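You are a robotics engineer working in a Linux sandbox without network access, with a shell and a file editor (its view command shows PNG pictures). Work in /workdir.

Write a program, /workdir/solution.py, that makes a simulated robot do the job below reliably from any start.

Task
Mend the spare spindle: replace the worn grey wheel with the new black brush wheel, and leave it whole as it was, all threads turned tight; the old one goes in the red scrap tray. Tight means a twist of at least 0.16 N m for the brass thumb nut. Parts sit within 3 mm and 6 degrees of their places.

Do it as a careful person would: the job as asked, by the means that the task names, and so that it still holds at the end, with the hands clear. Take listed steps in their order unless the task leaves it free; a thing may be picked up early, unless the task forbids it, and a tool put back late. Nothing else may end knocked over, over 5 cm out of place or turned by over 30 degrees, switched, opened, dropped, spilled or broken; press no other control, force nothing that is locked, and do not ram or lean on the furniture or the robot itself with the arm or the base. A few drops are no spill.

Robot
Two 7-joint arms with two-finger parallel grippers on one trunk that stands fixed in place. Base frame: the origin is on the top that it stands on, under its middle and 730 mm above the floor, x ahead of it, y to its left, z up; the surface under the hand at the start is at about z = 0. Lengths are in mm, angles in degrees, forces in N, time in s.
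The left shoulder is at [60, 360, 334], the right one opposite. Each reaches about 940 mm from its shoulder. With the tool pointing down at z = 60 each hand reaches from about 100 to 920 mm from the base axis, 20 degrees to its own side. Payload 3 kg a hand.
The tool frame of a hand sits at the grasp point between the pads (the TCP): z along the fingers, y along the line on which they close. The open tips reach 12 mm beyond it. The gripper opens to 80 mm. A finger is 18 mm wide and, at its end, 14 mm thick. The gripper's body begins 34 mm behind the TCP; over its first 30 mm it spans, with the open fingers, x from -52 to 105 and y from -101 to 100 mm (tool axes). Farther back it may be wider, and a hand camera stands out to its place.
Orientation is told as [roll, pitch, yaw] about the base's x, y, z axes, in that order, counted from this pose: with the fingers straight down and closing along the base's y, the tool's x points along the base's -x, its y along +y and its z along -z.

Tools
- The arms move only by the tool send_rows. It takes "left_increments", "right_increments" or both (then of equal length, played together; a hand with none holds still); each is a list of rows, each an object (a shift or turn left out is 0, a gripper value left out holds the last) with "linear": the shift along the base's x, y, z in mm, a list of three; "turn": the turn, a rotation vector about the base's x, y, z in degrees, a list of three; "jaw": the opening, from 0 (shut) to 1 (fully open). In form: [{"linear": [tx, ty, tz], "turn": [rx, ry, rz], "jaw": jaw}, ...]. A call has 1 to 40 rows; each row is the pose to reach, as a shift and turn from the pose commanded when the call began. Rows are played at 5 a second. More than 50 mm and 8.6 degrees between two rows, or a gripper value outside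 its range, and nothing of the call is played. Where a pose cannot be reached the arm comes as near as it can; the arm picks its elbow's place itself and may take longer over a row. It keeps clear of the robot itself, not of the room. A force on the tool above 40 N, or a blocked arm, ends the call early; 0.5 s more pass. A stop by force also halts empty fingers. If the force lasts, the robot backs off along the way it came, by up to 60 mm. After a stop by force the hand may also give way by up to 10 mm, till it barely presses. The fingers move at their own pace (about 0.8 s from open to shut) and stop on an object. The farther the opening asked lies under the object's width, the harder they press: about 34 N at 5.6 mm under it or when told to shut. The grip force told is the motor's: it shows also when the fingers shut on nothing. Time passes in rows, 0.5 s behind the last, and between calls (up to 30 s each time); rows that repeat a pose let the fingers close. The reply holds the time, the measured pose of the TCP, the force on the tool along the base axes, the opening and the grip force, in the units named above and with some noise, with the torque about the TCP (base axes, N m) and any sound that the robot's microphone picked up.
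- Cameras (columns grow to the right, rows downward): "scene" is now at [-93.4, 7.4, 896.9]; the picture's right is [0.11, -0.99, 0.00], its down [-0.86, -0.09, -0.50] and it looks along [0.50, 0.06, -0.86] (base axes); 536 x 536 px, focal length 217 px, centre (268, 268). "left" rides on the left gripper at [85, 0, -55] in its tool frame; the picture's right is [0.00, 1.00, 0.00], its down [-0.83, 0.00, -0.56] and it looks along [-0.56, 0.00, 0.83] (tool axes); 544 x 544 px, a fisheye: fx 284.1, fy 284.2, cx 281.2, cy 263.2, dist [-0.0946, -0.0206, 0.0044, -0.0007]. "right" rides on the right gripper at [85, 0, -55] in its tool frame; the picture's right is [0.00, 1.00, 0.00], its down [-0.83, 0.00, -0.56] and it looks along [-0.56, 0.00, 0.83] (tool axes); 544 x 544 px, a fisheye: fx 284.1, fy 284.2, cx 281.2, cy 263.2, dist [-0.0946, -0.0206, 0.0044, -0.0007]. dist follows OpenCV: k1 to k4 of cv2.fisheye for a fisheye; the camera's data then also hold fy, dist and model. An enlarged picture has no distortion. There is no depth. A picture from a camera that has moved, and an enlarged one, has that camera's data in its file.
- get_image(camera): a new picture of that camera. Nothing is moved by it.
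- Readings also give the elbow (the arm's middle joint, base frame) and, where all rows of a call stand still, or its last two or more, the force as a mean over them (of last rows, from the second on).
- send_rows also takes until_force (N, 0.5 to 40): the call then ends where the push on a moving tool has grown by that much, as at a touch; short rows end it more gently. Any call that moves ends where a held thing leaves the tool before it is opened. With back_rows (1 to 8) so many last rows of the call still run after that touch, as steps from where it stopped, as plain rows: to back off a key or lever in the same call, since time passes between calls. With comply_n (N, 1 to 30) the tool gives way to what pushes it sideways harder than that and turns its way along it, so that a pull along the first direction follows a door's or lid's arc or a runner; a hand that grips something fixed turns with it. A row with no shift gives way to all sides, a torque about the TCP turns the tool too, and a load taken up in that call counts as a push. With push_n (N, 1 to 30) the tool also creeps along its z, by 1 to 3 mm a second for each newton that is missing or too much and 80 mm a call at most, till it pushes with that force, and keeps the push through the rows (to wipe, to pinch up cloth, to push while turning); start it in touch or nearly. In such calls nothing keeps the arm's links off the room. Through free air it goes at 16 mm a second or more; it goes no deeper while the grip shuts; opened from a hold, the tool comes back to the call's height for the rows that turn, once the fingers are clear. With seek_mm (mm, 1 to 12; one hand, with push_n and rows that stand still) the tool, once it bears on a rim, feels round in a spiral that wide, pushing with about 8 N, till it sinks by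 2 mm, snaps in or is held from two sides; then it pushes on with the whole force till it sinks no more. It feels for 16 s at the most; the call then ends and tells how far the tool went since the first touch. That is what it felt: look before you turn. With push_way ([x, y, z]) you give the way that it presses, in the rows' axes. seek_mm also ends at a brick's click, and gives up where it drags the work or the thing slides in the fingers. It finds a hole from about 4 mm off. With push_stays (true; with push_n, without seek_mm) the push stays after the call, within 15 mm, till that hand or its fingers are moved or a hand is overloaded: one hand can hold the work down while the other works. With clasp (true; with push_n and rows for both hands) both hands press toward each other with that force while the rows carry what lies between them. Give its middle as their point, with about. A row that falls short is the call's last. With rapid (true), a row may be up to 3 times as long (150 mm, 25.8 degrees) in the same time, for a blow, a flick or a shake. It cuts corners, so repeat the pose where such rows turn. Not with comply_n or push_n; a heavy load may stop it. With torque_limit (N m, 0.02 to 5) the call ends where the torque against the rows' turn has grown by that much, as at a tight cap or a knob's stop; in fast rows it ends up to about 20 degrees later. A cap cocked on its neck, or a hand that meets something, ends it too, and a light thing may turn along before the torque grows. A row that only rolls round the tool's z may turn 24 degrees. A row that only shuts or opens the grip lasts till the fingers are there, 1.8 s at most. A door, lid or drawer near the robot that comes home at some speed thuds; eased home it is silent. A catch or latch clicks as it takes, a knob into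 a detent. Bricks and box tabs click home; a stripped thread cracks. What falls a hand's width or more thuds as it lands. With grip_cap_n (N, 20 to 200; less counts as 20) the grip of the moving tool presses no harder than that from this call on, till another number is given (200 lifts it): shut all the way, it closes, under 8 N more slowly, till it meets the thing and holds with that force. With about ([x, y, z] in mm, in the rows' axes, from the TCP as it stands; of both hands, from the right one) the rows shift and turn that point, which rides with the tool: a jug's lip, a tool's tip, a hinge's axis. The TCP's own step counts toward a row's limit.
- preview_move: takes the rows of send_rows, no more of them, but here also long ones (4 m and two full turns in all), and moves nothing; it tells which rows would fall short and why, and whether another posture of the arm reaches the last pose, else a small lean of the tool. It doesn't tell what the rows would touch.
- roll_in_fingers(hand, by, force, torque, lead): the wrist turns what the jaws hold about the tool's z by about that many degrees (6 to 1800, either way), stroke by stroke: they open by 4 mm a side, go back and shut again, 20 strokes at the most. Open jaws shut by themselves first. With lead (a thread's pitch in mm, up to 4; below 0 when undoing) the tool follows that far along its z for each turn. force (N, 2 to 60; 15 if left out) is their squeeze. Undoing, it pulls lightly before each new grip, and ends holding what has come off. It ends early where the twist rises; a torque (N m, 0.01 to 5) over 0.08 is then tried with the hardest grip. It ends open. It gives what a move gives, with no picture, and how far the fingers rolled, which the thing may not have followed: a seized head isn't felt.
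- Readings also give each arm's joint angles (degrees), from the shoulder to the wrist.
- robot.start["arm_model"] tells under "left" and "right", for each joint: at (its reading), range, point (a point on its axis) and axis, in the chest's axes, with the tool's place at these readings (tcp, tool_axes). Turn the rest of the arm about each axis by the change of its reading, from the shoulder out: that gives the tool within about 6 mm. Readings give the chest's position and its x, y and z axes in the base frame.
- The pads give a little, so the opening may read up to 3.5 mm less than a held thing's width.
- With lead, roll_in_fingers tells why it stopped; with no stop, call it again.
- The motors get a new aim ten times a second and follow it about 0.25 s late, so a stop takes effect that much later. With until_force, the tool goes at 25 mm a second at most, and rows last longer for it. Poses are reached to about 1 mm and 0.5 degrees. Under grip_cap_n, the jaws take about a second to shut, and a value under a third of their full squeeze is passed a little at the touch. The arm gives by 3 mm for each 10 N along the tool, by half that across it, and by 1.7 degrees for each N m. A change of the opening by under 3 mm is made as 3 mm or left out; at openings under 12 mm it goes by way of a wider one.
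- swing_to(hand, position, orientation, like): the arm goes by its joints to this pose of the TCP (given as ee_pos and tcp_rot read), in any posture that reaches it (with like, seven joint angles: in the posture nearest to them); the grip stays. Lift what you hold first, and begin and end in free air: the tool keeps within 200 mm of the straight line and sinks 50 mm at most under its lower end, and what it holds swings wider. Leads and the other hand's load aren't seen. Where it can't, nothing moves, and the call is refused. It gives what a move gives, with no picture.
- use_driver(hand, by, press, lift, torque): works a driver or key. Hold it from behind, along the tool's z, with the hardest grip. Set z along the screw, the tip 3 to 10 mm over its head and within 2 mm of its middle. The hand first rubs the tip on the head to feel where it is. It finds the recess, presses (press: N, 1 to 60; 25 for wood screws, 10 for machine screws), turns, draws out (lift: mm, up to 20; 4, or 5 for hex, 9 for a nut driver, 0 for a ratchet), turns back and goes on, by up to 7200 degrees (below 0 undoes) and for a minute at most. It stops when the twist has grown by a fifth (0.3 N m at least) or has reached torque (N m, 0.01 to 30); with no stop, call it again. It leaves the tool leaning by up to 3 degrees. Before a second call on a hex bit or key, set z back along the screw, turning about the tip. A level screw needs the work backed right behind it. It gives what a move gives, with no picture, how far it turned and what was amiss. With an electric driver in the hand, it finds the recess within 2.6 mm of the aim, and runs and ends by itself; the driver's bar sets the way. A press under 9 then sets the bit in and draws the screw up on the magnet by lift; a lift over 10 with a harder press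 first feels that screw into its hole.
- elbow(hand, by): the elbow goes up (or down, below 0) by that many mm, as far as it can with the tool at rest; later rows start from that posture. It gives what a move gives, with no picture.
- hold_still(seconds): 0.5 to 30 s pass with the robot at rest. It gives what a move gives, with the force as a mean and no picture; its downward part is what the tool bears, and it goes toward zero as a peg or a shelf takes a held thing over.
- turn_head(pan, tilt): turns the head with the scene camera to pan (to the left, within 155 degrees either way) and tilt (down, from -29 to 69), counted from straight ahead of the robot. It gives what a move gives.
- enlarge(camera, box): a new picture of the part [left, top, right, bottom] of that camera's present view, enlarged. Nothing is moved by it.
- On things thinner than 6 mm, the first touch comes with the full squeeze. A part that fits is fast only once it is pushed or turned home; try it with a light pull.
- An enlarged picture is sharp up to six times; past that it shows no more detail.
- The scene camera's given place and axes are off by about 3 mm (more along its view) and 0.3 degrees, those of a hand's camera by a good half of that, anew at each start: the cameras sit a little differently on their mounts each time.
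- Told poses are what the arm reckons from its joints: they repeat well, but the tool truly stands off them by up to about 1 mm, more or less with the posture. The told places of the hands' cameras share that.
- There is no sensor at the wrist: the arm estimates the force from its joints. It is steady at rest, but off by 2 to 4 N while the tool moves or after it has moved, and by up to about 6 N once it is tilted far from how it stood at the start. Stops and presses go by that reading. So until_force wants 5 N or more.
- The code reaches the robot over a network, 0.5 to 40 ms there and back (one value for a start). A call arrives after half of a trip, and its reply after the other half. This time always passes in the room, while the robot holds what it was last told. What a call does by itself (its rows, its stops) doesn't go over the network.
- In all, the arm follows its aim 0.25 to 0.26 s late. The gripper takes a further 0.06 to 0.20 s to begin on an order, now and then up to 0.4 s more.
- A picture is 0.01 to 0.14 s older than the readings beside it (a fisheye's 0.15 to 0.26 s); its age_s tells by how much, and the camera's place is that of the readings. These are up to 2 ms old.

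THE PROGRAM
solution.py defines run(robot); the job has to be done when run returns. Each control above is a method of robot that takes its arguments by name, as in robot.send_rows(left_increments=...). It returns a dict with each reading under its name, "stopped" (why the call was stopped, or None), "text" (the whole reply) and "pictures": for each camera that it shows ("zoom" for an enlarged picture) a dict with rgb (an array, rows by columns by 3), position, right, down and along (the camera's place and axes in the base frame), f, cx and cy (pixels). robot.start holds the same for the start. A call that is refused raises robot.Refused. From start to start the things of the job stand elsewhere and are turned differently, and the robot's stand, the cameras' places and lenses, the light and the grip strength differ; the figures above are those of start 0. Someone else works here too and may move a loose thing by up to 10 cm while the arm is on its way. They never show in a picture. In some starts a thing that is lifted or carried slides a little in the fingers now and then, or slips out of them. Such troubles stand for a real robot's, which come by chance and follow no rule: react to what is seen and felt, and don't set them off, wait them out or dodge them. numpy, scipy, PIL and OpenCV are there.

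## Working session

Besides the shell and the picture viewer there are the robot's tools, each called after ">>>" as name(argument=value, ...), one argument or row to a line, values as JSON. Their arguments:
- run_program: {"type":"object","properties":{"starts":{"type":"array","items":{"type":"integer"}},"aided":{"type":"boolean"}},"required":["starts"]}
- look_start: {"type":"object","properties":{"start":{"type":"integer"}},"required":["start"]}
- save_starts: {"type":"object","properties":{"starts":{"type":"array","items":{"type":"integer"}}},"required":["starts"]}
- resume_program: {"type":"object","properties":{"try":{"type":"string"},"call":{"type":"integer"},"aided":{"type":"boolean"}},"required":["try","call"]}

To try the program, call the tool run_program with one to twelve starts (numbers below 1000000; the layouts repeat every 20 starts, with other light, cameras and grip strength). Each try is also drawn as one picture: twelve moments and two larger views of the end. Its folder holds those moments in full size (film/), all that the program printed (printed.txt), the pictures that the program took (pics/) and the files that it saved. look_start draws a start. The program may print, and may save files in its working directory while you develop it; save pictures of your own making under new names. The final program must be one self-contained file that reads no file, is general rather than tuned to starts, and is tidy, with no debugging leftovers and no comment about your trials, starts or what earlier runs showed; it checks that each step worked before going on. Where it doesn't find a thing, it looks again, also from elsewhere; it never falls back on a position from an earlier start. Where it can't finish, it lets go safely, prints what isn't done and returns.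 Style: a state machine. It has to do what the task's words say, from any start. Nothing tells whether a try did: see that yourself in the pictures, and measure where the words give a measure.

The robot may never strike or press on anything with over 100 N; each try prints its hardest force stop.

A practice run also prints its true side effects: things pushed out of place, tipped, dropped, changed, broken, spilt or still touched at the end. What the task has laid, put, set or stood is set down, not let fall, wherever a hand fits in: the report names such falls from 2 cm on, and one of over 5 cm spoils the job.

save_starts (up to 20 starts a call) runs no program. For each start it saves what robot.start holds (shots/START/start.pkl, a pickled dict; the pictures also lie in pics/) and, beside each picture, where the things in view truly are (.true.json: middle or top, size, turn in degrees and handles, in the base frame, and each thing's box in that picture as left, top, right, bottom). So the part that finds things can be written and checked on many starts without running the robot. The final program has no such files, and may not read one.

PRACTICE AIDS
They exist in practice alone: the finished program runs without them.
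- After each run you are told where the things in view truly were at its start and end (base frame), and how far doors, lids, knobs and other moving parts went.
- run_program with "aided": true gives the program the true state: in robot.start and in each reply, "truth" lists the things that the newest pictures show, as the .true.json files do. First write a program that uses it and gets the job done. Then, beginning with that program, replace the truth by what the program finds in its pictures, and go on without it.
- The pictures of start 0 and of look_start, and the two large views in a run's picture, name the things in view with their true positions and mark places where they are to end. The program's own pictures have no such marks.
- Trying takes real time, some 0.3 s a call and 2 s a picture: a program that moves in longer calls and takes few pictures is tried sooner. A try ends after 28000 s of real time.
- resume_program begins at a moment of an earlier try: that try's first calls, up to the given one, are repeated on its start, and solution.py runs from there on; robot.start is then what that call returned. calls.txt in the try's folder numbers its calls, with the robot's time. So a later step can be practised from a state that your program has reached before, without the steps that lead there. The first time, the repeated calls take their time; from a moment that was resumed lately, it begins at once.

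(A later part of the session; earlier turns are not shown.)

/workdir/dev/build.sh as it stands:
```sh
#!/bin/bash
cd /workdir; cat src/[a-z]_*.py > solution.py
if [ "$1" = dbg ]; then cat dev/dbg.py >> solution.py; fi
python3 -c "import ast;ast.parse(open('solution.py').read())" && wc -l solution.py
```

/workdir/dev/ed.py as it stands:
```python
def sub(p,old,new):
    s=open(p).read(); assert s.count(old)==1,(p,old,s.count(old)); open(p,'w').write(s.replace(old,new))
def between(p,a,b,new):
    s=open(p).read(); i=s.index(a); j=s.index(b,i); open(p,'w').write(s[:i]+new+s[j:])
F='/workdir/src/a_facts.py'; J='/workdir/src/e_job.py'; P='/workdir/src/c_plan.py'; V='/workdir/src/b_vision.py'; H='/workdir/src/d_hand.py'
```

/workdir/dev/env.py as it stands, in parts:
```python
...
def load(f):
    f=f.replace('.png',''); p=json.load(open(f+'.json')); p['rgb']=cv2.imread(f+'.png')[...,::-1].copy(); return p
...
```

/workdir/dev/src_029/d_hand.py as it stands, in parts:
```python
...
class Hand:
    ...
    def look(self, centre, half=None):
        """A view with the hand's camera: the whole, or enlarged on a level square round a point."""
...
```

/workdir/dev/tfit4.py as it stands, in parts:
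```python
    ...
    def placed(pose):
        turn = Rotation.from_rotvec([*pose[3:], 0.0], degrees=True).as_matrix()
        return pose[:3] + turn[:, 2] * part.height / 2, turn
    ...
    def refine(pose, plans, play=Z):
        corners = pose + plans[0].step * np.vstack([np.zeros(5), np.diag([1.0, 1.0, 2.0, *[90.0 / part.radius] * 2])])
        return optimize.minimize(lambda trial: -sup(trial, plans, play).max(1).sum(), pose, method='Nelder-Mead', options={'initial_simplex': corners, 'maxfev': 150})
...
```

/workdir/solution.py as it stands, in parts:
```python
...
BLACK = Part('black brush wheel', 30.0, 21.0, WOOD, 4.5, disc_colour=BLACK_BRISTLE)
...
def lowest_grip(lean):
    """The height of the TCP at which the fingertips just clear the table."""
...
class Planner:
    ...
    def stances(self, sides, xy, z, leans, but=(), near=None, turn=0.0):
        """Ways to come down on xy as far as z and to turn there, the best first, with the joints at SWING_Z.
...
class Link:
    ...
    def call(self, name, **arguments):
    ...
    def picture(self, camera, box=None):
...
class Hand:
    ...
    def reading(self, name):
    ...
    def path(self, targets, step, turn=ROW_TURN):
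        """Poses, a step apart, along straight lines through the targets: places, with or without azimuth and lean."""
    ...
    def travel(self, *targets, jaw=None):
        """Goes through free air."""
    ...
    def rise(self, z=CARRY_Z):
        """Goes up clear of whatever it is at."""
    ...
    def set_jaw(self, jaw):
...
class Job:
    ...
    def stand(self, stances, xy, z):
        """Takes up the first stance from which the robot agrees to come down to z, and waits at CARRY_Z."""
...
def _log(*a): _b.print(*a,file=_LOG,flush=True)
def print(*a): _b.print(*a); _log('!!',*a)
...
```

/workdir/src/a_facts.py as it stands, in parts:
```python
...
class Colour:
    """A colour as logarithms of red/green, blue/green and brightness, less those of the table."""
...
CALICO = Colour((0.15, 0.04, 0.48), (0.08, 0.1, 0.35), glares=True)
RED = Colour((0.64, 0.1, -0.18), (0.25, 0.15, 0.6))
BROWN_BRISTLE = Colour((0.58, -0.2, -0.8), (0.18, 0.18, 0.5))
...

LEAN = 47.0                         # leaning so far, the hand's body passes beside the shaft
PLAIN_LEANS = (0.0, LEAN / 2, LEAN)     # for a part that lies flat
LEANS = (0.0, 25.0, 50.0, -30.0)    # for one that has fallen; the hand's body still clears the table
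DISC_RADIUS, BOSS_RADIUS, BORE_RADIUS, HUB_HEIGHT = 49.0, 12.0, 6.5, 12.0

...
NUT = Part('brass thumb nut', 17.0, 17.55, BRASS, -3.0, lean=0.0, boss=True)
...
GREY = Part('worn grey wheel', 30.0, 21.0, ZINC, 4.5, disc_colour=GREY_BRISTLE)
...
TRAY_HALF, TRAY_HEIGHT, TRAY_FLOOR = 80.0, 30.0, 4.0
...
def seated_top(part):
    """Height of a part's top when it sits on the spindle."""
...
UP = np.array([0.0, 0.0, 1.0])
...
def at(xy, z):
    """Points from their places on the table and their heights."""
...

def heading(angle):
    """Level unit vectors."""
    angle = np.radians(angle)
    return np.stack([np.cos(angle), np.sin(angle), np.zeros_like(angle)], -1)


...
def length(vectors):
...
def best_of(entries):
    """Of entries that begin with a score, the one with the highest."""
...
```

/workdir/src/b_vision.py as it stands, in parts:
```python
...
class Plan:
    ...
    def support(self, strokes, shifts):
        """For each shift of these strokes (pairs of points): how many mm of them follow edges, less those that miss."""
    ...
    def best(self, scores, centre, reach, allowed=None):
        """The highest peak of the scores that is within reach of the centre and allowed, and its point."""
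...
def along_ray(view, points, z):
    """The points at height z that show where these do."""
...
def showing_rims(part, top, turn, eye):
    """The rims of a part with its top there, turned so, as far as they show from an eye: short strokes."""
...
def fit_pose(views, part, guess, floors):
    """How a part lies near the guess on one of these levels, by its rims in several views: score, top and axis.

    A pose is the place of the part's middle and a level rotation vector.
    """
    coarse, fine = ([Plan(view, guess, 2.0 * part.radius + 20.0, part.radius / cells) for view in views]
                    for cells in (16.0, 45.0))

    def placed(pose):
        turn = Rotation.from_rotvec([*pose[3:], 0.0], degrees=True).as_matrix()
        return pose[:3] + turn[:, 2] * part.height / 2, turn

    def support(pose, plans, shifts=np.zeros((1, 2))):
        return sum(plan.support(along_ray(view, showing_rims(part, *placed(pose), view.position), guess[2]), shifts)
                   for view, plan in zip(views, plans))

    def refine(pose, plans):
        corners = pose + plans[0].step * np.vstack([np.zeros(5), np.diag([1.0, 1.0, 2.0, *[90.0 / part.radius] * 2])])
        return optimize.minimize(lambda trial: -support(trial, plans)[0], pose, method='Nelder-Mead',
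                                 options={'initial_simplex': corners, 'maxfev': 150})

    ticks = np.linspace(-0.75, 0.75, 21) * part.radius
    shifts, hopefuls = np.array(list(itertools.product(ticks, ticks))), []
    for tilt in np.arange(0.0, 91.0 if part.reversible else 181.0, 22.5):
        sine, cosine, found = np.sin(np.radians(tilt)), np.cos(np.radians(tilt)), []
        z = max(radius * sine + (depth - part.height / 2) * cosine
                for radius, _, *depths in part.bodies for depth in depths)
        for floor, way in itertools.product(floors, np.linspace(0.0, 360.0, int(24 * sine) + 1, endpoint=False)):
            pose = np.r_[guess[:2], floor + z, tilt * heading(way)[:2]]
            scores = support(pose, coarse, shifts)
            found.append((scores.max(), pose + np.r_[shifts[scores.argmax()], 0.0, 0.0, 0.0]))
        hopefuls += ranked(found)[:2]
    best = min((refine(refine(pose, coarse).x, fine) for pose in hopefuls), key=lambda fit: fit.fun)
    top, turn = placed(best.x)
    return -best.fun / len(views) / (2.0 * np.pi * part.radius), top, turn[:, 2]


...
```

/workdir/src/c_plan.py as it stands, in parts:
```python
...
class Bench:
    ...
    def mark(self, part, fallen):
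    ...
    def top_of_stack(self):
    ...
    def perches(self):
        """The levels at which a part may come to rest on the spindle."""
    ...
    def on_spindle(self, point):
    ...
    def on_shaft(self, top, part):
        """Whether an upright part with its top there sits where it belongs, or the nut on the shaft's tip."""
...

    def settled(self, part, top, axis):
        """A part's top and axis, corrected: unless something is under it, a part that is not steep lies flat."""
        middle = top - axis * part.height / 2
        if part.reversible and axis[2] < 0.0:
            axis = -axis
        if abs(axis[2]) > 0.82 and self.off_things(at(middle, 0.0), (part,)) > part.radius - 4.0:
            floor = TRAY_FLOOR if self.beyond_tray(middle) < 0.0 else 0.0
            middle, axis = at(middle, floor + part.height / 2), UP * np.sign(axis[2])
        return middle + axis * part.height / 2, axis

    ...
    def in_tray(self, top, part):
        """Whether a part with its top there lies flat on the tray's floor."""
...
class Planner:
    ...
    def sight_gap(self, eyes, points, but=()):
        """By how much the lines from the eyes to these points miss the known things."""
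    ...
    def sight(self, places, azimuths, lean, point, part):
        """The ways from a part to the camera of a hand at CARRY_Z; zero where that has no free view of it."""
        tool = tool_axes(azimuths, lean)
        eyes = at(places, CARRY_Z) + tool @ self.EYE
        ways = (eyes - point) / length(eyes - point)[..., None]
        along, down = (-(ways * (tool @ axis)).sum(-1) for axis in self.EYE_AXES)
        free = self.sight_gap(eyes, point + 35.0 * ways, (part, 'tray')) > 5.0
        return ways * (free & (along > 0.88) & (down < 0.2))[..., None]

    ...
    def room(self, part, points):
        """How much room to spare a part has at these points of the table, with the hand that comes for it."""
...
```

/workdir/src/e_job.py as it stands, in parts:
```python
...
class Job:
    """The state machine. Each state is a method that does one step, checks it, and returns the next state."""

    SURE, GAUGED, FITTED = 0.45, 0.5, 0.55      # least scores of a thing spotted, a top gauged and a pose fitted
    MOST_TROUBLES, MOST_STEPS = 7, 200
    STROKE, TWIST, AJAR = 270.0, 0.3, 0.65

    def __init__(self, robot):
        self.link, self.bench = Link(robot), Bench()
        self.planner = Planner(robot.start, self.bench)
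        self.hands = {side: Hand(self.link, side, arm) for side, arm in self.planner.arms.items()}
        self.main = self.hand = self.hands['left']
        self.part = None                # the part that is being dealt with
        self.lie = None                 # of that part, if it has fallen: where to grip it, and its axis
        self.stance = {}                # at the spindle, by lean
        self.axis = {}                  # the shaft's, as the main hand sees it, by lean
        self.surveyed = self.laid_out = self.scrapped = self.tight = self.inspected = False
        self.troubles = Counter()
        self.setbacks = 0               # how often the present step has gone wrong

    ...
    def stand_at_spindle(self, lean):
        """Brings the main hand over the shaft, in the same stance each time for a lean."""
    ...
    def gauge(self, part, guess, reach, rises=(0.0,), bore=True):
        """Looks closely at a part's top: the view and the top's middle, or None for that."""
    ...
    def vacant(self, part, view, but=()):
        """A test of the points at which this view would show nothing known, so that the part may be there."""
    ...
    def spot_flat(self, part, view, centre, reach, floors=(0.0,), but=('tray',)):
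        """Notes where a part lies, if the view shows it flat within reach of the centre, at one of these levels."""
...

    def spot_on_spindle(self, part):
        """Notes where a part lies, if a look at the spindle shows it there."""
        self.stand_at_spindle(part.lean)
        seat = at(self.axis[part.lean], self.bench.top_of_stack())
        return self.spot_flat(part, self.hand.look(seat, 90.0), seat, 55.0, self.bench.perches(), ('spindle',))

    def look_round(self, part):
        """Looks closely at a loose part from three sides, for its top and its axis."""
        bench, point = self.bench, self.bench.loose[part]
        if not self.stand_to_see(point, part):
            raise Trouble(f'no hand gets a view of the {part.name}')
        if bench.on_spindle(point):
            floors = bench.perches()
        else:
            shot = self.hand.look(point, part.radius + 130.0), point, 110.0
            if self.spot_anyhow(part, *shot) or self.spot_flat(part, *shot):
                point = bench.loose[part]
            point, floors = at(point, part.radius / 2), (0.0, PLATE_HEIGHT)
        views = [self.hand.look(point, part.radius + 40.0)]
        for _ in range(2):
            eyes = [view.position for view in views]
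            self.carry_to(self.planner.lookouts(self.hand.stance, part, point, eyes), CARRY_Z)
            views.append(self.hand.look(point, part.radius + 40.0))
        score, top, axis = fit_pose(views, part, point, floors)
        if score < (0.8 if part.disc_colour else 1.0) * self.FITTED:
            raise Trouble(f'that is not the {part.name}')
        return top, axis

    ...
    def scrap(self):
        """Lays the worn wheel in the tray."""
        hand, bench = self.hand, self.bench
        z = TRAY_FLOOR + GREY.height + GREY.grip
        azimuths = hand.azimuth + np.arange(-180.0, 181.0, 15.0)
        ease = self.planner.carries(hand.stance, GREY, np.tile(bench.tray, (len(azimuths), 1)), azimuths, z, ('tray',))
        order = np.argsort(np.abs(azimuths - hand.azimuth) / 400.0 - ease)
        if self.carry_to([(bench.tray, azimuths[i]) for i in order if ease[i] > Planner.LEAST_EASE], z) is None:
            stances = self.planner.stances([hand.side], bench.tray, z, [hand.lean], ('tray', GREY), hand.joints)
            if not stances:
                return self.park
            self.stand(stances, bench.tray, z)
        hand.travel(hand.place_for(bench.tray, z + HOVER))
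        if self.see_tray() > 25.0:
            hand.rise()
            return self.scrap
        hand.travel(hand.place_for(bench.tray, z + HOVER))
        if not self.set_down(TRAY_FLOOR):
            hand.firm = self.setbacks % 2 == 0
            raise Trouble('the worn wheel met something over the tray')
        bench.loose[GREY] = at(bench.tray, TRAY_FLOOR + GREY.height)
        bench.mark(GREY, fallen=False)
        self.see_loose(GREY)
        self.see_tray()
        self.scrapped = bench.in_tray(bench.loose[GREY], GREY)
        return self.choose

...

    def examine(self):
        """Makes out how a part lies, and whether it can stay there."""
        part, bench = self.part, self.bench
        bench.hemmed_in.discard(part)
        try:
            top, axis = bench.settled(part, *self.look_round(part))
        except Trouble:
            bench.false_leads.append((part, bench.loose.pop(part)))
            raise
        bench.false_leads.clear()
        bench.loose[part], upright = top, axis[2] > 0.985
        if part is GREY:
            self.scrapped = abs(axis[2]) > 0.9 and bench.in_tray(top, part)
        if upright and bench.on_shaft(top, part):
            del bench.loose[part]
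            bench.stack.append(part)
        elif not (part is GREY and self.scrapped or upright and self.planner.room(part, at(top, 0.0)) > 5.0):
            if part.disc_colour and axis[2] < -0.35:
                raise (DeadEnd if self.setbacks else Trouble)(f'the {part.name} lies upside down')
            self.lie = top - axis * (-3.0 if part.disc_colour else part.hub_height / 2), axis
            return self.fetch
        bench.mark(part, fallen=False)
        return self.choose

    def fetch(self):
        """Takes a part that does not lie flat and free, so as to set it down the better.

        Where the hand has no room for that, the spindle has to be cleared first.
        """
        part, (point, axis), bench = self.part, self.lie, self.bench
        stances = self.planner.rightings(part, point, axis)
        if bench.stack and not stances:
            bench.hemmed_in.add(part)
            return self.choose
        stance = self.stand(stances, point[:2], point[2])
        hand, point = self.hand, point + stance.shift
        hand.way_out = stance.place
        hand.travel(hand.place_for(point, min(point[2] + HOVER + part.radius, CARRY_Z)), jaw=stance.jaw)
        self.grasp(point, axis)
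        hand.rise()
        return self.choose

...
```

```bash
cd /workdir; cp -r src dev/src_034; cat > /tmp/e.py <<'E'
exec(open('/workdir/dev/ed.py').read())
sub(F,"RED = Colour((0.64, 0.1, -0.18), (0.25, 0.15, 0.6))","RED = Colour((0.72, 0.09, -0.35), (0.26, 0.15, 0.7))")
sub(F,"""LEAN = 47.0                         # leaning so far, the hand's body passes beside the shaft
PLAIN_LEANS = (0.0, LEAN / 2, LEAN)     # for a part that lies flat
LEANS = (0.0, 25.0, 50.0, -30.0)    # for one that has fallen; the hand's body still clears the table
""","""LEAN = 47.0                             # leaning so far, the hand's body passes beside the shaft
PLAIN_LEANS = (0.0, LEAN / 2, LEAN)     # for a part that lies flat
LEANS = (0.0, 25.0, 50.0, -30.0)        # for one that has fallen; the hand's body still clears the table
""")
sub(V,"""    A pose is the place of the part's middle and a level rotation vector.
""","""    A pose is the place of the part's middle and a level rotation vector. In the score, each view may be a little off.
""")
sub(V,"""        return sum(plan.support(along_ray(view, showing_rims(part, *placed(pose), view.position), guess[2]), shifts)
                   for view, plan in zip(views, plans))
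""","""        rims = (along_ray(view, showing_rims(part, *placed(pose), view.position), guess[2]) for view in views)
        return np.array([plan.support(strokes, shifts) for plan, strokes in zip(plans, rims)])
""")
sub(V,"""        return optimize.minimize(lambda trial: -support(trial, plans)[0], pose, method='Nelder-Mead',
                                 options={'initial_simplex': corners, 'maxfev': 150})

    ticks = np.linspace(-0.75, 0.75, 21) * part.radius
    shifts, hopefuls = np.array(list(itertools.product(ticks, ticks))), []
""","""        return optimize.minimize(lambda trial: -support(trial, plans).sum(), pose, method='Nelder-Mead',
                                 options={'initial_simplex': corners, 'maxfev': 150}).x

    shifts, play, hopefuls = grid(0.75 * part.radius, 21), grid(2.0, 9), []
""")
sub(V,"scores = support(pose, coarse, shifts)\n","scores = support(pose, coarse, shifts).sum(0)\n")
sub(V,"""    best = min((refine(refine(pose, coarse).x, fine) for pose in hopefuls), key=lambda fit: fit.fun)
    top, turn = placed(best.x)
    return -best.fun / len(views) / (2.0 * np.pi * part.radius), top, turn[:, 2]
""","""    poses = [refine(refine(pose, coarse), fine) for pose in hopefuls]
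    score, pose = best_of((support(pose, fine, play).max(1).mean(), pose) for pose in poses)
    top, turn = placed(pose)
    return score / (2.0 * np.pi * part.radius), top, turn[:, 2]
""")
sub(F,"""def heading(angle):""","""def grid(half, count):
    \"\"\"Level offsets that fill a square, so many to a side.\"\"\"
    return np.array(list(itertools.product(np.linspace(-half, half, count), repeat=2)))


def heading(angle):""")
sub(P,"""        free = self.sight_gap(eyes, point + 35.0 * ways, (part, 'tray')) > 5.0
""","""        holder = 'spindle' if self.bench.on_spindle(point) else 'tray'
        free = self.sight_gap(eyes, point + 35.0 * ways, (part, holder)) > 5.0
""")
sub(P,"""    def settled(self, part, top, axis):""","""    def twin_at(self, top, part):
        \"\"\"Whether another part of this one's shape is known to have its top there.\"\"\"
        tops = {other: at(self.spindle, seated_top(other)) for other in self.stack} | self.loose
        return any(other is not part and other.height == part.height and length(top - place) < 15.0
                   for other, place in tops.items())

    def settled(self, part, top, axis):""")
sub(J,"SURE, GAUGED, FITTED = 0.45, 0.5, 0.55      #","SURE, GAUGED, FITTED = 0.45, 0.5, 0.6       #")
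sub(J,"if score < (0.8 if part.disc_colour else 1.0) * self.FITTED:","if score < (0.7 if part.disc_colour else 1.0) * self.FITTED or bench.twin_at(top, part):")
between(J,"    def spot_on_spindle(self, part):","    def look_round(",'''    def spot_on_spindle(self, part):
        """Notes where a part lies, if a look at the spindle shows it back on its seat or anywhere on top."""
        self.stand_at_spindle(part.lean)
        seat = at(self.axis[part.lean], self.bench.top_of_stack())
        view, top = self.gauge(part, seat + part.height * UP, 4.0, (0.0, 3.0, 6.0), bore=False)
        if top is None or not self.vacant(part, view, ('spindle',))(top):
            return self.spot_flat(part, self.hand.look(seat, 90.0), seat, 55.0, self.bench.perches(), ('spindle',))
        self.bench.loose[part] = top
        return True

''')
between(J,"    def examine(self):","    def fetch(self):",'''    def examine(self):
        """Makes out how a part lies, and whether it can stay there. What fell into its place is put there anew."""
        part, bench, then = self.part, self.bench, self.choose
        bench.hemmed_in.discard(part)
        try:
            top, axis = bench.settled(part, *self.look_round(part))
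        except Trouble:
            bench.false_leads.append((part, bench.loose.pop(part)))
            raise
        bench.false_leads.clear()
        bench.loose[part], upright = top, axis[2] > 0.985
        if part is GREY:
            self.scrapped = abs(axis[2]) > 0.9 and bench.in_tray(top, part)
        if upright and bench.on_shaft(top, part):
            del bench.loose[part]
            bench.stack.append(part)
            then = self.choose if part is NUT else self.take_off
        elif part is GREY and self.scrapped:
            then = self.pick_up if upright and not self.laid_anew else self.choose
            self.laid_anew = True
        elif not upright or self.planner.room(part, at(top, 0.0)) < 5.0:
            if part.disc_colour and axis[2] < -0.35:
                raise (DeadEnd if self.setbacks else Trouble)(f'the {part.name} lies upside down')
            self.lie = top - axis * (-3.0 if part.disc_colour else part.hub_height / 2), axis
            return self.fetch
        bench.mark(part, fallen=False)
        return then

''')
sub(J,"self.surveyed = self.laid_out = self.scrapped = self.tight = self.inspected = False","self.surveyed = self.laid_out = self.scrapped = self.laid_anew = self.tight = self.inspected = False")
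sub(J,"""        hand, bench = self.hand, self.bench
        z = TRAY_FLOOR + GREY.height + GREY.grip
""","""        hand, bench, self.scrapped = self.hand, self.bench, False
        z = TRAY_FLOOR + GREY.height + GREY.grip
""")
E
python3 /tmp/e.py; dev/build.sh dbg; python3 --version; cat dev/x_probe.py | head -40; cat dev/x_drop.py | head -50
```

```text
1946 solution.py
Python 3.13.15

# ======== probe ========
class Probe(Job):
    def sight_shaft(self):
        for cam in ('left','right'):
            w=self.overview(cam); list(self.tiles(cam,w))
        for place in ([450.,20.],[400.,0.],[480.,60.],[520.,120.],[250.,40.]):
            place=np.array(place); st=self.planner.stances(['left'],place,16.0,[52.0],(),tilt=-87.0)
            _b.print(place,len(st),len(self.planner.stances(['left'],place,16.0,[52.0],())),len(self.planner.stances(['left'],place,16.0,[47.0],(),tilt=-72.0)))
            if st: break
        _b.print(place,len(st))
        self.stand(st,place,16.0); hand=self.hand; hand.travel(hand.place_for(place,70.)); hand.set_jaw(0.45)
        for lean in (47,50,53,56,60,0,-25,-29,-33,-37):
            hand.travel((at(hand.aim,70.),hand.azimuth,lean)); hand.travel(at(hand.aim,45.))
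            hand.feel_to(5.0,6.0,1.5); _b.print(lean,'z %.1f'%hand.position[2],'tips %.1f'%(lowest_grip(lean)-1.5))
            hand.travel(at(hand.aim,70.))
        return None
def run(robot):
    j=_J[0]=Probe(robot); j.now=''
    try: j.run()
    except Exception: _b.print(_tb.format_exc()[-900:]); _log(_tb.format_exc())

# ======== drop experiment ========
import pickle as _pk
_SH=[]
def _truth(r):
    t=r.get('truth') or []
    return {x['name']:x for x in (t['things'] if isinstance(t,dict) else t)}
def _keep(kind,part,view,**k):
    _SH.append(dict(kind=kind,part=part and part.name,png=cv2.imencode('.png',view.picture['rgb'][...,::-1])[1],pic={a:b for a,b in view.picture.items() if a!='rgb'},pos=view.position,truth=dict(_T),**k))
class Drop(Job):
    def survey(self):
        out=Job.survey(self)
        w=self.head_view(); _keep('whole0',None,w)
        for v,c in self.head_tiles(w): _keep('tile0',None,v,centre=c)
        self.dice=np.random.default_rng(int(abs(self.link.readings['left_ee_pos'][0]*10+self.bench.spindle[0]*1000)))
        self.dropped=[]
        return out
    def lay_out(self):
        self.laid_out=True; return self.choose
    def choose(self):
        if self.bench.stack==[GREY] and not self.hand.held: return self.shoot
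        return Job.choose(self)
    def park(self):
        hand,part,b=self.hand,self.hand.held,self.bench
        o=self.planner.parkings(hand.stance,part); place=o[int(self.dice.integers(min(len(o),60)))][0]
        way=(place-b.spindle)/length(place-b.spindle)
        r=self.dice.uniform(25,75) if self.dice.random()<0.5 else self.dice.uniform(85,140)
        hand.held=None
        poses=hand.path([(at(hand.aim[:2]+way*(r+25),hand.aim[2]),hand.azimuth)],25.0)
        rows=hand.rows(poses); rows[max(0,len(rows)-3)]['jaw']=1.0
        self.link.call('send_rows',left_increments=rows); hand.aim=poses[-1][0]
        self.link.call('hold_still',seconds=5.0); _T.pop(part.name,None)
        self.link.picture('left')
        if part.name not in _T: self.head_view()
        t=_T.get(part.name)
        _b.print('DROP',part.name,'r %.0f'%r,t and (np.round(np.array(t['centre'][:2])-b.spindle),t['centre'][2],'tilt',t['tilt']))
        if t and length(np.array(t['centre'][:2])-b.spindle)<4 and part is not NUT: b.stack.append(part)
        else:
            b.loose[part]=at(t['centre'],t['centre'][2]+part.height/2) if t else np.array([-900.,0,0]); self.dropped.append(part)
        return self.choose
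    def shoot(self):
        w=self.head_view(); _keep('whole',None,w)
        for v,c in self.head_tiles(w): _keep('tile',None,v,centre=c)
        for part in self.dropped:
            t=_T.get(part.name)
            if not t or t['centre'][2]<0: continue
            c=np.array(t['centre'])
            try:
                st=self.planner.stances(['left'],c,CARRY_Z-20,[LEAN/2],turn=90.0) or self.planner.stances(self.hands,c,CARRY_Z-20,[LEAN/2])
                self.stand(st,c,CARRY_Z-20); hand=self.hand
```

```bash
cd /workdir; cat > dev/x_chord.py <<'E'

# ======== chord grip probe ========
class Probe(Job):
    def tr(self,tag):
        self.link.picture(self.hand.side); t=_T[BLACK.name]
        _b.print(tag,'tcp',self.hand.position,'w',self.hand.width,'ff',self.hand.reading('finger_force'),'wheel',t['centre'],t['tilt']); return np.array(t['centre'],float)
    def sight_shaft(self):
        self.bench.loose.pop(BLACK,None)
        c=np.array(_T[BLACK.name]['centre'],float)
        for lean,way,cap in ((0.0,-1,200),(-30.0,-1,200),(50.0,1,200),(0.0,-1,20)):
            z=lowest_grip(lean)
            st=self.planner.stances(self.hands,c,z,[lean]); self.stand(st,c[:2],z); hand=self.hand
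            c=self.tr('before %d'%lean); a=heading(hand.azimuth)*way
            front=9*np.cos(np.radians(lean))+12*abs(np.sin(np.radians(lean)))
            touch=at(c-a*(28.3+front),z)
            hand.travel(touch-12*a+60*UP); hand.travel(touch-12*a)
            hand.play(hand.path([touch+6*a],2.0)); self.tr('pushed')
            hand.play([hand.pose]*3,0.0,grip_cap_n=cap); self.tr('shut')
            hand.play(hand.path([hand.aim+90*UP],5.0)); self.tr('lifted')
            self.link.call('hold_still',seconds=3.0); self.tr('held')
            hand.play(hand.path([hand.aim-88*UP],5.0),until_force=6.0); self.tr('down'); hand.set_jaw(1.0); hand.travel(hand.aim-10*a); hand.rise(); c=self.tr('after')
        return None
def run(robot):
    j=_J[0]=Probe(robot); j.now=''
    try: j.run()
    except Exception: _b.print(_tb.format_exc()[-900:]); _log(_tb.format_exc())
E
dev/build.sh dbg; cat dev/x_chord.py >> solution.py
```

```text
1946 solution.py
```

>>> run_program(
  starts=[280],
  aided=true,
)

```text
start 280: the program ran to its end; ended at 27 s after 24 calls; force stops 0; side effects: none; picture: runs/035_start280/film.png
truly, at the start (base frame, mm): black brush wheel middle [199.0, -290.0, 15.0], turned -84.0 degrees; brown brush wheel middle [185.0, -45.0, 85.0], turned -90.0 degrees; calico mop middle [185.0, -45.0, 131.0], turned -90.0 degrees; clamp flange middle [185.0, -45.0, 151.0], turned -90.0 degrees; brass thumb nut middle [185.0, -45.0, 164.0], turned -90.0 degrees; worn grey wheel middle [185.0, -45.0, 55.0], turned -90.0 degrees; spindle scrap top [275.0, 285.0, 4.0], turned -90.0 degrees; leaflet middle [507.0, -148.0, 133.0], turned -93.0 degrees; red scrap tray middle [275.0, 285.0, 15.0], turned -90.0 degrees
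truly, at the end (base frame, mm): black brush wheel middle [199.0, -290.0, 15.0], turned -84.0 degrees; brown brush wheel middle [185.0, -45.0, 85.0], turned -90.0 degrees; calico mop middle [185.0, -45.0, 131.0], turned -90.0 degrees; clamp flange middle [185.0, -45.0, 151.0], turned -90.0 degrees; brass thumb nut middle [185.0, -45.0, 164.0], turned -90.0 degrees; worn grey wheel middle [185.0, -45.0, 55.0], turned -90.0 degrees; spindle scrap top [275.0, 285.0, 4.0], turned -90.0 degrees
sight_shaft: no stance reaches the place
sight_shaft: no stance reaches the place
sight_shaft: no stance reaches the place
sight_shaft: no stance reaches the place
sight_shaft: no stance reaches the place
sight_shaft: no stance reaches the place
sight_shaft: no stance reaches the place
sight_shaft: no stance reaches the place
Not done: the black brush wheel is not on the spindle; the worn wheel is not in the tray; the nut is not tight
```

```bash
cd /workdir; python3 - <<'E'
import json,glob
for s in range(20):
    f=glob.glob(f'shots/{s}/pics/*scene*.true.json')
    if not f: continue
    t=json.load(open(f[0])); t=t['things'] if isinstance(t,dict) else t
    d={x['name']:x for x in t}
    print(s,d.get('black brush wheel',{}).get('centre'),d.get('calico mop',{}).get('centre'),d.get('leaflet',{}).get('centre'))
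E
```

```text
0 [199.0, -290.0, 15.0] [185.0, -45.0, 131.0] [507.0, -148.0, 133.0]
1 [191.0, -198.0, 15.0] [285.0, 5.0, 131.0] [567.0, -142.0, 133.0]
2 [266.0, -331.0, 15.0] [235.0, -45.0, 131.0] [554.0, -1.0, 133.0]
3 [403.0, -383.0, 15.0] [285.0, -145.0, 131.0] [619.0, -228.0, 133.0]
4 [297.0, -279.0, 15.0] [285.0, -95.0, 131.0] [612.0, -218.0, 133.0]
5 [246.0, -148.0, 15.0] [235.0, 5.0, 131.0] [462.0, -204.0, 133.0]
6 [307.0, -368.0, 15.0] [235.0, -195.0, 131.0] [553.0, -374.0, 133.0]
7 [246.0, -263.0, 15.0] [285.0, -95.0, 131.0] [521.0, -114.0, 133.0]
8 [275.0, -321.0, 15.0] [235.0, -45.0, 131.0] [562.0, -111.0, 133.0]
9 [205.0, -136.0, 15.0] [285.0, 5.0, 131.0] [542.0, -195.0, 133.0]
10 [289.0, -499.0, 15.0] [285.0, -145.0, 131.0] [563.0, -142.0, 133.0]
11 [278.0, -286.0, 15.0] [285.0, -95.0, 131.0] [577.0, -120.0, 133.0]
12 [111.0, -218.0, 15.0] [235.0, 5.0, 131.0] [510.0, 12.0, 133.0]
13 [266.0, -272.0, 15.0] [285.0, -95.0, 131.0] [606.0, -195.0, 133.0]
14 [267.0, -194.0, 15.0] [235.0, -45.0, 131.0] [486.0, -74.0, 133.0]
15 [272.0, -266.0, 15.0] [235.0, -45.0, 131.0] [513.0, -53.0, 133.0]
16 [234.0, -224.0, 15.0] [185.0, -45.0, 131.0] [475.0, -213.0, 133.0]
17 [337.0, -343.0, 15.0] [235.0, -195.0, 131.0] [523.0, -200.0, 133.0]
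18 [280.0, -274.0, 15.0] [235.0, -45.0, 131.0] [502.0, -202.0, 133.0]
19 [252.0, -357.0, 15.0] [285.0, -145.0, 131.0] [512.0, -200.0, 133.0]
```

```bash
cd /workdir; sed -i 's/st=self.planner.stances(self.hands,c,z,\[lean\]); self.stand(st,c\[:2\],z); hand=self.hand/st=self.planner.stances(self.hands,c,z,[lean])\n            if not st: _b.print("no stance",lean); continue\n            self.stand(st,c[:2],z); hand=self.hand/' dev/x_chord.py; dev/build.sh dbg; cat dev/x_chord.py >> solution.py
```

```text
1946 solution.py
```

>>> run_program(
  starts=[284],
  aided=true,
)

```text
start 284: the program ran to its end; ended at 127 s after 101 calls; force stops 2, the hardest at 40 N; side effects: none; picture: runs/036_start284/film.png
truly, at the start (base frame, mm): black brush wheel middle [297.0, -279.0, 15.0], turned 45.0 degrees; brown brush wheel middle [285.0, -95.0, 85.0], turned -90.0 degrees; calico mop middle [285.0, -95.0, 131.0], turned -90.0 degrees; clamp flange middle [285.0, -95.0, 151.0], turned -90.0 degrees; brass thumb nut middle [285.0, -95.0, 164.0], turned -90.0 degrees; worn grey wheel middle [285.0, -95.0, 55.0], turned -90.0 degrees; spindle scrap top [375.0, 235.0, 4.0], turned -90.0 degrees; leaflet middle [612.0, -218.0, 133.0], turned -89.0 degrees
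truly, at the end (base frame, mm): black brush wheel middle [184.0, -380.0, 15.0], turned 37.0 degrees; brown brush wheel middle [285.0, -95.0, 85.0], turned -90.0 degrees; calico mop middle [285.0, -95.0, 131.0], turned -90.0 degrees; clamp flange middle [285.0, -95.0, 151.0], turned -90.0 degrees; brass thumb nut middle [285.0, -95.0, 164.0], turned -90.0 degrees; worn grey wheel middle [285.0, -95.0, 55.0], turned -90.0 degrees; spindle scrap top [375.0, 235.0, 4.0], turned -90.0 degrees
before 0 tcp [ 296.4 -279.3  220.7] w 80.0 ff 0.0 wheel [297.0, -279.0, 15.0] 0
sight_shaft: the left hand was stopped on its way (stopped in row 2 (left hand): the force on the tool passed its limit at 40 N (the readings are from after the stop); the commanded pose is now the measured one)
before 0 tcp [ 296.3 -279.2  220.2] w 80.0 ff 0.1 wheel [249.0, -340.0, 15.0] 0
pushed tcp [ 264.7 -312.9   13.4] w 80.0 ff 0.0 wheel [247.0, -343.0, 15.0] 0
shut tcp [ 264.8 -312.7   13.2] w 0.0 ff 27.4 wheel [236.0, -362.0, 15.0] 0
lifted tcp [ 265.  -312.8  103.6] w 0.0 ff 27.0 wheel [236.0, -362.0, 15.0] 0
held tcp [ 265.1 -312.8  103.3] w 0.0 ff 26.4 wheel [236.0, -362.0, 15.0] 0
down tcp [ 265.  -312.8   15.4] w 0.0 ff 26.7 wheel [236.0, -362.0, 15.0] 0
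after tcp [ 270.  -303.1  220.4] w 79.6 ff 0.0 wheel [236.0, -362.0, 15.0] 0
before -30 tcp [ 237.8 -361.   219.8] w 79.6 ff 0.1 wheel [236.0, -362.0, 15.0] 0
pushed tcp [ 269.7 -349.5   16.1] w 79.6 ff 0.2 wheel [231.0, -364.0, 15.0] 0
shut tcp [ 269.8 -349.5   16. ] w 0.0 ff 20.5 wheel [211.0, -371.0, 15.0] 0
lifted tcp [ 269.8 -349.4  107. ] w 0.0 ff 20.5 wheel [211.0, -371.0, 15.0] 0
held tcp [ 269.7 -349.5  106.7] w 0.0 ff 20.1 wheel [211.0, -371.0, 15.0] 0
down tcp [ 268.9 -349.8   23.5] w 0.0 ff 20.8 wheel [209.0, -371.0, 15.0] 0
after tcp [ 278.2 -346.2  220.5] w 80.0 ff 0.1 wheel [209.0, -371.0, 15.0] 0
before 50 tcp [ 272.1 -375.   219.7] w 80.0 ff 0.0 wheel [209.0, -371.0, 15.0] 0
pushed tcp [ 244.4 -358.3   16.6] w 80.0 ff 0.1 wheel [205.0, -373.0, 15.0] 0
shut tcp [ 243.9 -358.1   16.2] w 0.0 ff 26.7 wheel [184.0, -380.0, 15.0] 0
lifted tcp [ 244.4 -358.6  106.3] w 0.0 ff 26.9 wheel [184.0, -380.0, 15.0] 0
held tcp [ 244.3 -358.5  105.9] w 0.0 ff 26.7 wheel [184.0, -380.0, 15.0] 0
down tcp [ 243.8 -357.7   17.9] w 0.0 ff 26.9 wheel [184.0, -380.0, 15.0] 0
after tcp [ 253.7 -354.7  220.4] w 79.6 ff 0.1 wheel [184.0, -380.0, 15.0] 0
no stance 0.0
Not done: the black brush wheel is not on the spindle; the worn wheel is not in the tray; the nut is not tight
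```

```bash
cd /workdir; dev/build.sh dbg; cat dev/x_slip3.py >> solution.py
```

```text
1946 solution.py
```

>>> run_program(
  starts=[268,270,272,267,285,286,287,289,291,293],
  aided=true,
)

```text
start 268: the program ran to its end; ended at 826 s after 603 calls; force stops 0; side effects: none; picture: runs/037_start268/film.png
truly, at the start (base frame, mm): black brush wheel middle [275.0, -321.0, 15.0], turned 13.0 degrees; brown brush wheel middle [235.0, -45.0, 85.0], turned -90.0 degrees; calico mop middle [235.0, -45.0, 131.0], turned -90.0 degrees; clamp flange middle [235.0, -45.0, 151.0], turned -90.0 degrees; brass thumb nut middle [235.0, -45.0, 164.0], turned -90.0 degrees; worn grey wheel middle [235.0, -45.0, 55.0], turned -90.0 degrees; spindle scrap top [325.0, 285.0, 4.0], turned -90.0 degrees; leaflet middle [562.0, -111.0, 133.0], turned -91.0 degrees
truly, at the end (base frame, mm): black brush wheel middle [235.0, -46.0, 55.0], turned -17.0 degrees; brown brush wheel middle [235.0, -45.0, 85.0], turned -55.0 degrees; calico mop middle [235.0, -45.0, 131.0], turned -90.0 degrees; clamp flange middle [236.0, -45.0, 151.0], turned -90.0 degrees; brass thumb nut middle [235.0, -45.0, 164.0], turned -146.0 degrees; worn grey wheel middle [321.0, 285.0, 19.0], turned -90.0 degrees; spindle scrap top [325.0, 285.0, 4.0], turned -90.0 degrees
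lift_off: forced slip red spacer r 3 z 148
lift_off: forced slip brown brush wheel r 3 z 187
park: forced slip brown brush wheel r 123 z 215
put_on: forced slip clamp flange r 3 z 170
The spindle is mended.

start 270: the program ran to its end; ended at 772 s after 543 calls; force stops 0; side effects: none; picture: runs/037_start270/film.png
truly, at the start (base frame, mm): black brush wheel middle [289.0, -499.0, 15.0], turned 14.0 degrees; brown brush wheel middle [285.0, -145.0, 85.0], turned -90.0 degrees; calico mop middle [285.0, -145.0, 131.0], turned -90.0 degrees; clamp flange middle [285.0, -145.0, 151.0], turned -90.0 degrees; brass thumb nut middle [285.0, -145.0, 164.0], turned -90.0 degrees; worn grey wheel middle [285.0, -145.0, 55.0], turned -90.0 degrees; spindle scrap top [375.0, 185.0, 4.0], turned -90.0 degrees; leaflet middle [563.0, -142.0, 133.0], turned -105.0 degrees
truly, at the end (base frame, mm): black brush wheel middle [285.0, -145.0, 55.0], turned 44.0 degrees; brown brush wheel middle [285.0, -145.0, 85.0], turned -78.0 degrees; calico mop middle [285.0, -145.0, 131.0], turned -90.0 degrees; clamp flange middle [285.0, -145.0, 151.0], turned -80.0 degrees; brass thumb nut middle [285.0, -145.0, 164.0], turned -91.0 degrees; worn grey wheel middle [372.0, 185.0, 19.0], turned -90.0 degrees; spindle scrap top [375.0, 185.0, 4.0], turned -90.0 degrees
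park: forced slip red spacer r 49 z 194
park: forced slip brown brush wheel r 553 z 197
The spindle is mended.

start 272: the program ran to its end; ended at 351 s after 271 calls; force stops 0; side effects: spindle brown is still touched; picture: runs/037_start272/film.png
truly, at the start (base frame, mm): black brush wheel middle [111.0, -218.0, 15.0], turned 70.0 degrees; brown brush wheel middle [235.0, 5.0, 85.0], turned -90.0 degrees; calico mop middle [235.0, 5.0, 131.0], turned -90.0 degrees; clamp flange middle [235.0, 5.0, 151.0], turned -90.0 degrees; brass thumb nut middle [235.0, 5.0, 164.0], turned -90.0 degrees; worn grey wheel middle [235.0, 5.0, 55.0], turned -90.0 degrees; spindle scrap top [325.0, 335.0, 4.0], turned -90.0 degrees; leaflet middle [510.0, 12.0, 133.0], turned -96.0 degrees; red scrap tray middle [325.0, 335.0, 15.0], turned -90.0 degrees
truly, at the end (base frame, mm): black brush wheel middle [111.0, -218.0, 15.0], turned 70.0 degrees; brown brush wheel middle [321.0, 360.0, 676.0], turned -103.0 degrees; red spacer middle [325.0, 190.0, 8.0], turned 179.0 degrees; calico mop middle [535.0, 365.0, 15.0], turned 30.0 degrees; clamp flange middle [290.0, -301.0, 5.0], turned -30.0 degrees; brass thumb nut middle [295.0, -164.0, 9.0], turned -147.0 degrees; worn grey wheel middle [235.0, 5.0, 55.0], turned -90.0 degrees; spindle scrap top [325.0, 335.0, 4.0], turned -90.0 degrees
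park: forced slip brass thumb nut r 175 z 82
park: forced slip brown brush wheel r 150 z 210
park: no stance reaches the place
park: no stance reaches the place
park: no stance reaches the place
park: no stance reaches the place
park: no stance reaches the place
park: no stance reaches the place
park: no stance reaches the place
finish: no stance reaches the place
Not done: the black brush wheel is not on the spindle; the brown brush wheel is not on the spindle; the red spacer is not on the spindle; the calico mop is not on the spindle; the clamp flange is not on the spindle; the brass thumb nut is not on the spindle; the worn wheel is not in the tray; the nut is not tight

start 267: the program ran to its end; ended at 863 s after 610 calls; force stops 0; side effects: none; picture: runs/037_start267/film.png
truly, at the start (base frame, mm): black brush wheel middle [246.0, -263.0, 15.0], turned -170.0 degrees; brown brush wheel middle [285.0, -95.0, 85.0], turned -90.0 degrees; calico mop middle [285.0, -95.0, 131.0], turned -90.0 degrees; clamp flange middle [285.0, -95.0, 151.0], turned -90.0 degrees; brass thumb nut middle [285.0, -95.0, 164.0], turned -90.0 degrees; worn grey wheel middle [285.0, -95.0, 55.0], turned -90.0 degrees; spindle scrap top [375.0, 235.0, 4.0], turned -90.0 degrees; leaflet middle [521.0, -114.0, 133.0], turned -78.0 degrees
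truly, at the end (base frame, mm): black brush wheel middle [285.0, -96.0, 55.0], turned -100.0 degrees; brown brush wheel middle [285.0, -95.0, 85.0], turned -103.0 degrees; calico mop middle [285.0, -95.0, 131.0], turned -69.0 degrees; clamp flange middle [285.0, -95.0, 151.0], turned -81.0 degrees; brass thumb nut middle [285.0, -95.0, 164.0], turned -141.0 degrees; worn grey wheel middle [372.0, 236.0, 19.0], turned -135.0 degrees; spindle scrap top [375.0, 235.0, 4.0], turned -90.0 degrees
park: forced slip clamp flange r 223 z 19
park: forced slip red spacer r 170 z 207
park: forced slip brown brush wheel r 384 z 216
put_on: forced slip brown brush wheel r 3 z 204
The spindle is mended.

start 285: the program ran to its end; ended at 794 s after 569 calls; force stops 0; side effects: none; picture: runs/037_start285/film.png
truly, at the start (base frame, mm): black brush wheel middle [246.0, -148.0, 15.0], turned -55.0 degrees; brown brush wheel middle [235.0, 5.0, 85.0], turned -90.0 degrees; calico mop middle [235.0, 5.0, 131.0], turned -90.0 degrees; clamp flange middle [235.0, 5.0, 151.0], turned -90.0 degrees; brass thumb nut middle [235.0, 5.0, 164.0], turned -90.0 degrees; worn grey wheel middle [235.0, 5.0, 55.0], turned -90.0 degrees; spindle scrap top [325.0, 335.0, 4.0], turned -90.0 degrees; leaflet middle [462.0, -204.0, 133.0], turned -82.0 degrees; red scrap tray middle [325.0, 335.0, 15.0], turned -90.0 degrees
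truly, at the end (base frame, mm): black brush wheel middle [235.0, 4.0, 55.0], turned -96.0 degrees; brown brush wheel middle [235.0, 4.0, 85.0], turned -92.0 degrees; red spacer middle [235.0, 4.0, 108.0], turned -89.0 degrees; calico mop middle [235.0, 5.0, 131.0], turned -120.0 degrees; clamp flange middle [236.0, 5.0, 151.0], turned -170.0 degrees; brass thumb nut middle [235.0, 5.0, 164.0], turned -131.0 degrees; worn grey wheel middle [324.0, 336.0, 19.0], turned -29.0 degrees; spindle scrap top [325.0, 335.0, 4.0], turned -90.0 degrees
park: forced slip brown brush wheel r 525 z 80
lift_off: forced slip worn grey wheel r 3 z 133
put_on: forced slip black brush wheel r 2 z 199
pick_up: forced slip brown brush wheel r 530 z 54
The spindle is mended.

start 286: the program ran to its end; ended at 791 s after 563 calls; force stops 0; side effects: none; picture: runs/037_start286/film.png
truly, at the start (base frame, mm): black brush wheel middle [307.0, -368.0, 15.0], turned 52.0 degrees; brown brush wheel middle [235.0, -195.0, 85.0], turned -90.0 degrees; calico mop middle [235.0, -195.0, 131.0], turned -90.0 degrees; clamp flange middle [235.0, -195.0, 151.0], turned -90.0 degrees; brass thumb nut middle [235.0, -195.0, 164.0], turned -90.0 degrees; worn grey wheel middle [235.0, -195.0, 55.0], turned -90.0 degrees; spindle scrap top [325.0, 135.0, 4.0], turned -90.0 degrees; leaflet middle [553.0, -374.0, 133.0], turned -90.0 degrees
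truly, at the end (base frame, mm): black brush wheel middle [235.0, -195.0, 55.0], turned 21.0 degrees; brown brush wheel middle [235.0, -195.0, 85.0], turned -90.0 degrees; calico mop middle [235.0, -195.0, 131.0], turned 165.0 degrees; clamp flange middle [235.0, -195.0, 151.0], turned -90.0 degrees; brass thumb nut middle [235.0, -195.0, 164.0], turned -92.0 degrees; worn grey wheel middle [321.0, 135.0, 19.0], turned -90.0 degrees; spindle scrap top [325.0, 135.0, 4.0], turned -90.0 degrees
park: forced slip calico mop r 191 z 213
park: forced slip calico mop r 378 z 124
lift_off: forced slip worn grey wheel r 3 z 133
lift_off: forced slip worn grey wheel r 3 z 148
The spindle is mended.

start 287: the program ran to its end; ended at 898 s after 640 calls; force stops 0; side effects: spindle worn was dropped, not set down; picture: runs/037_start287/film.png
truly, at the start (base frame, mm): black brush wheel middle [246.0, -263.0, 15.0], turned -170.0 degrees; brown brush wheel middle [285.0, -95.0, 85.0], turned -90.0 degrees; calico mop middle [285.0, -95.0, 131.0], turned -90.0 degrees; clamp flange middle [285.0, -95.0, 151.0], turned -90.0 degrees; brass thumb nut middle [285.0, -95.0, 164.0], turned -90.0 degrees; worn grey wheel middle [285.0, -95.0, 55.0], turned -90.0 degrees; spindle scrap top [375.0, 235.0, 4.0], turned -90.0 degrees; leaflet middle [521.0, -114.0, 133.0], turned -78.0 degrees
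truly, at the end (base frame, mm): black brush wheel middle [285.0, -95.0, 55.0], turned -113.0 degrees; brown brush wheel middle [285.0, -95.0, 85.0], turned -89.0 degrees; calico mop middle [285.0, -95.0, 131.0], turned -70.0 degrees; clamp flange middle [285.0, -95.0, 151.0], turned -80.0 degrees; brass thumb nut middle [285.0, -95.0, 164.0], turned -139.0 degrees; worn grey wheel middle [377.0, 233.0, 19.0], turned -119.0 degrees; spindle scrap top [375.0, 235.0, 4.0], turned -90.0 degrees
scrap: forced slip worn grey wheel r 338 z 197
pick_up: forced slip black brush wheel r 176 z 197
put_on: forced slip calico mop r 2 z 197
put_on: forced slip calico mop r 2 z 152
The spindle is mended.

start 289: the program ran to its end; ended at 941 s after 690 calls; force stops 0; side effects: spindle worn was dropped, not set down; picture: runs/037_start289/film.png
truly, at the start (base frame, mm): black brush wheel middle [205.0, -136.0, 15.0], turned 14.0 degrees; brown brush wheel middle [285.0, 5.0, 85.0], turned -90.0 degrees; calico mop middle [285.0, 5.0, 131.0], turned -90.0 degrees; clamp flange middle [285.0, 5.0, 151.0], turned -90.0 degrees; brass thumb nut middle [285.0, 5.0, 164.0], turned -90.0 degrees; worn grey wheel middle [285.0, 5.0, 55.0], turned -90.0 degrees; spindle scrap top [375.0, 335.0, 4.0], turned -90.0 degrees; leaflet middle [542.0, -195.0, 133.0], turned -96.0 degrees; red scrap tray middle [375.0, 335.0, 15.0], turned -90.0 degrees
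truly, at the end (base frame, mm): black brush wheel middle [285.0, 4.0, 55.0], turned 54.0 degrees; brown brush wheel middle [285.0, 5.0, 85.0], turned -152.0 degrees; calico mop middle [285.0, 5.0, 131.0], turned -96.0 degrees; clamp flange middle [285.0, 5.0, 151.0], turned -165.0 degrees; brass thumb nut middle [285.0, 5.0, 164.0], turned -100.0 degrees; worn grey wheel middle [377.0, 333.0, 19.0], turned -71.0 degrees; spindle scrap top [375.0, 335.0, 4.0], turned -90.0 degrees
park: forced slip brass thumb nut r 186 z 197
park: the clamp flange slipped out
scrap: forced slip worn grey wheel r 341 z 197
put_on: forced slip brown brush wheel r 111 z 220
pick_up: forced slip clamp flange r 409 z 131
The spindle is mended.

start 291: the program ran to its end; ended at 769 s after 560 calls; force stops 0; side effects: none; picture: runs/037_start291/film.png
truly, at the start (base frame, mm): black brush wheel middle [278.0, -286.0, 15.0], turned -119.0 degrees; brown brush wheel middle [285.0, -95.0, 85.0], turned -90.0 degrees; calico mop middle [285.0, -95.0, 131.0], turned -90.0 degrees; clamp flange middle [285.0, -95.0, 151.0], turned -90.0 degrees; brass thumb nut middle [285.0, -95.0, 164.0], turned -90.0 degrees; worn grey wheel middle [285.0, -95.0, 55.0], turned -90.0 degrees; spindle scrap top [375.0, 235.0, 4.0], turned -90.0 degrees; leaflet middle [577.0, -120.0, 133.0], turned -83.0 degrees; red scrap tray middle [375.0, 235.0, 15.0], turned -90.0 degrees
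truly, at the end (base frame, mm): black brush wheel middle [285.0, -96.0, 55.0], turned -108.0 degrees; brown brush wheel middle [285.0, -95.0, 85.0], turned -140.0 degrees; calico mop middle [285.0, -95.0, 131.0], turned -60.0 degrees; clamp flange middle [285.0, -95.0, 151.0], turned -90.0 degrees; brass thumb nut middle [285.0, -95.0, 164.0], turned -122.0 degrees; worn grey wheel middle [372.0, 230.0, 19.0], turned -75.0 degrees; spindle scrap top [375.0, 235.0, 4.0], turned -90.0 degrees
park: forced slip brass thumb nut r 163 z 174
put_on: forced slip black brush wheel r 3 z 202
put_on: forced slip red spacer r 3 z 178
The spindle is mended.

start 293: the program ran to its end; ended at 1073 s after 773 calls; force stops 0; side effects: none; picture: runs/037_start293/film.png
truly, at the start (base frame, mm): black brush wheel middle [266.0, -272.0, 15.0], turned -67.0 degrees; brown brush wheel middle [285.0, -95.0, 85.0], turned -90.0 degrees; calico mop middle [285.0, -95.0, 131.0], turned -90.0 degrees; clamp flange middle [285.0, -95.0, 151.0], turned -90.0 degrees; brass thumb nut middle [285.0, -95.0, 164.0], turned -90.0 degrees; worn grey wheel middle [285.0, -95.0, 55.0], turned -90.0 degrees; spindle scrap top [375.0, 235.0, 4.0], turned -90.0 degrees; leaflet middle [606.0, -195.0, 133.0], turned -85.0 degrees
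truly, at the end (base frame, mm): black brush wheel middle [285.0, -96.0, 55.0], turned -47.0 degrees; brown brush wheel middle [285.0, -95.0, 85.0], turned -122.0 degrees; calico mop middle [285.0, -96.0, 131.0], turned -70.0 degrees; clamp flange middle [284.0, -95.0, 151.0], turned -90.0 degrees; brass thumb nut middle [285.0, -95.0, 164.0], turned -150.0 degrees; worn grey wheel middle [370.0, 236.0, 19.0], turned -89.0 degrees; spindle scrap top [375.0, 235.0, 4.0], turned -90.0 degrees
lift_off: forced slip red spacer r 3 z 162
lift_off: forced slip worn grey wheel r 3 z 109
examine: that is not the worn grey wheel
examine: that is not the worn grey wheel
examine: that is not the worn grey wheel
examine: that is not the worn grey wheel
examine: that is not the worn grey wheel
examine: no hand gets a view of the worn grey wheel
examine: no hand gets a view of the worn grey wheel
lift_off: the worn grey wheel slipped out
put_on: forced slip brown brush wheel r 2 z 203
start_nut: forced slip brass thumb nut r 1 z 202
The spindle is mended.
```

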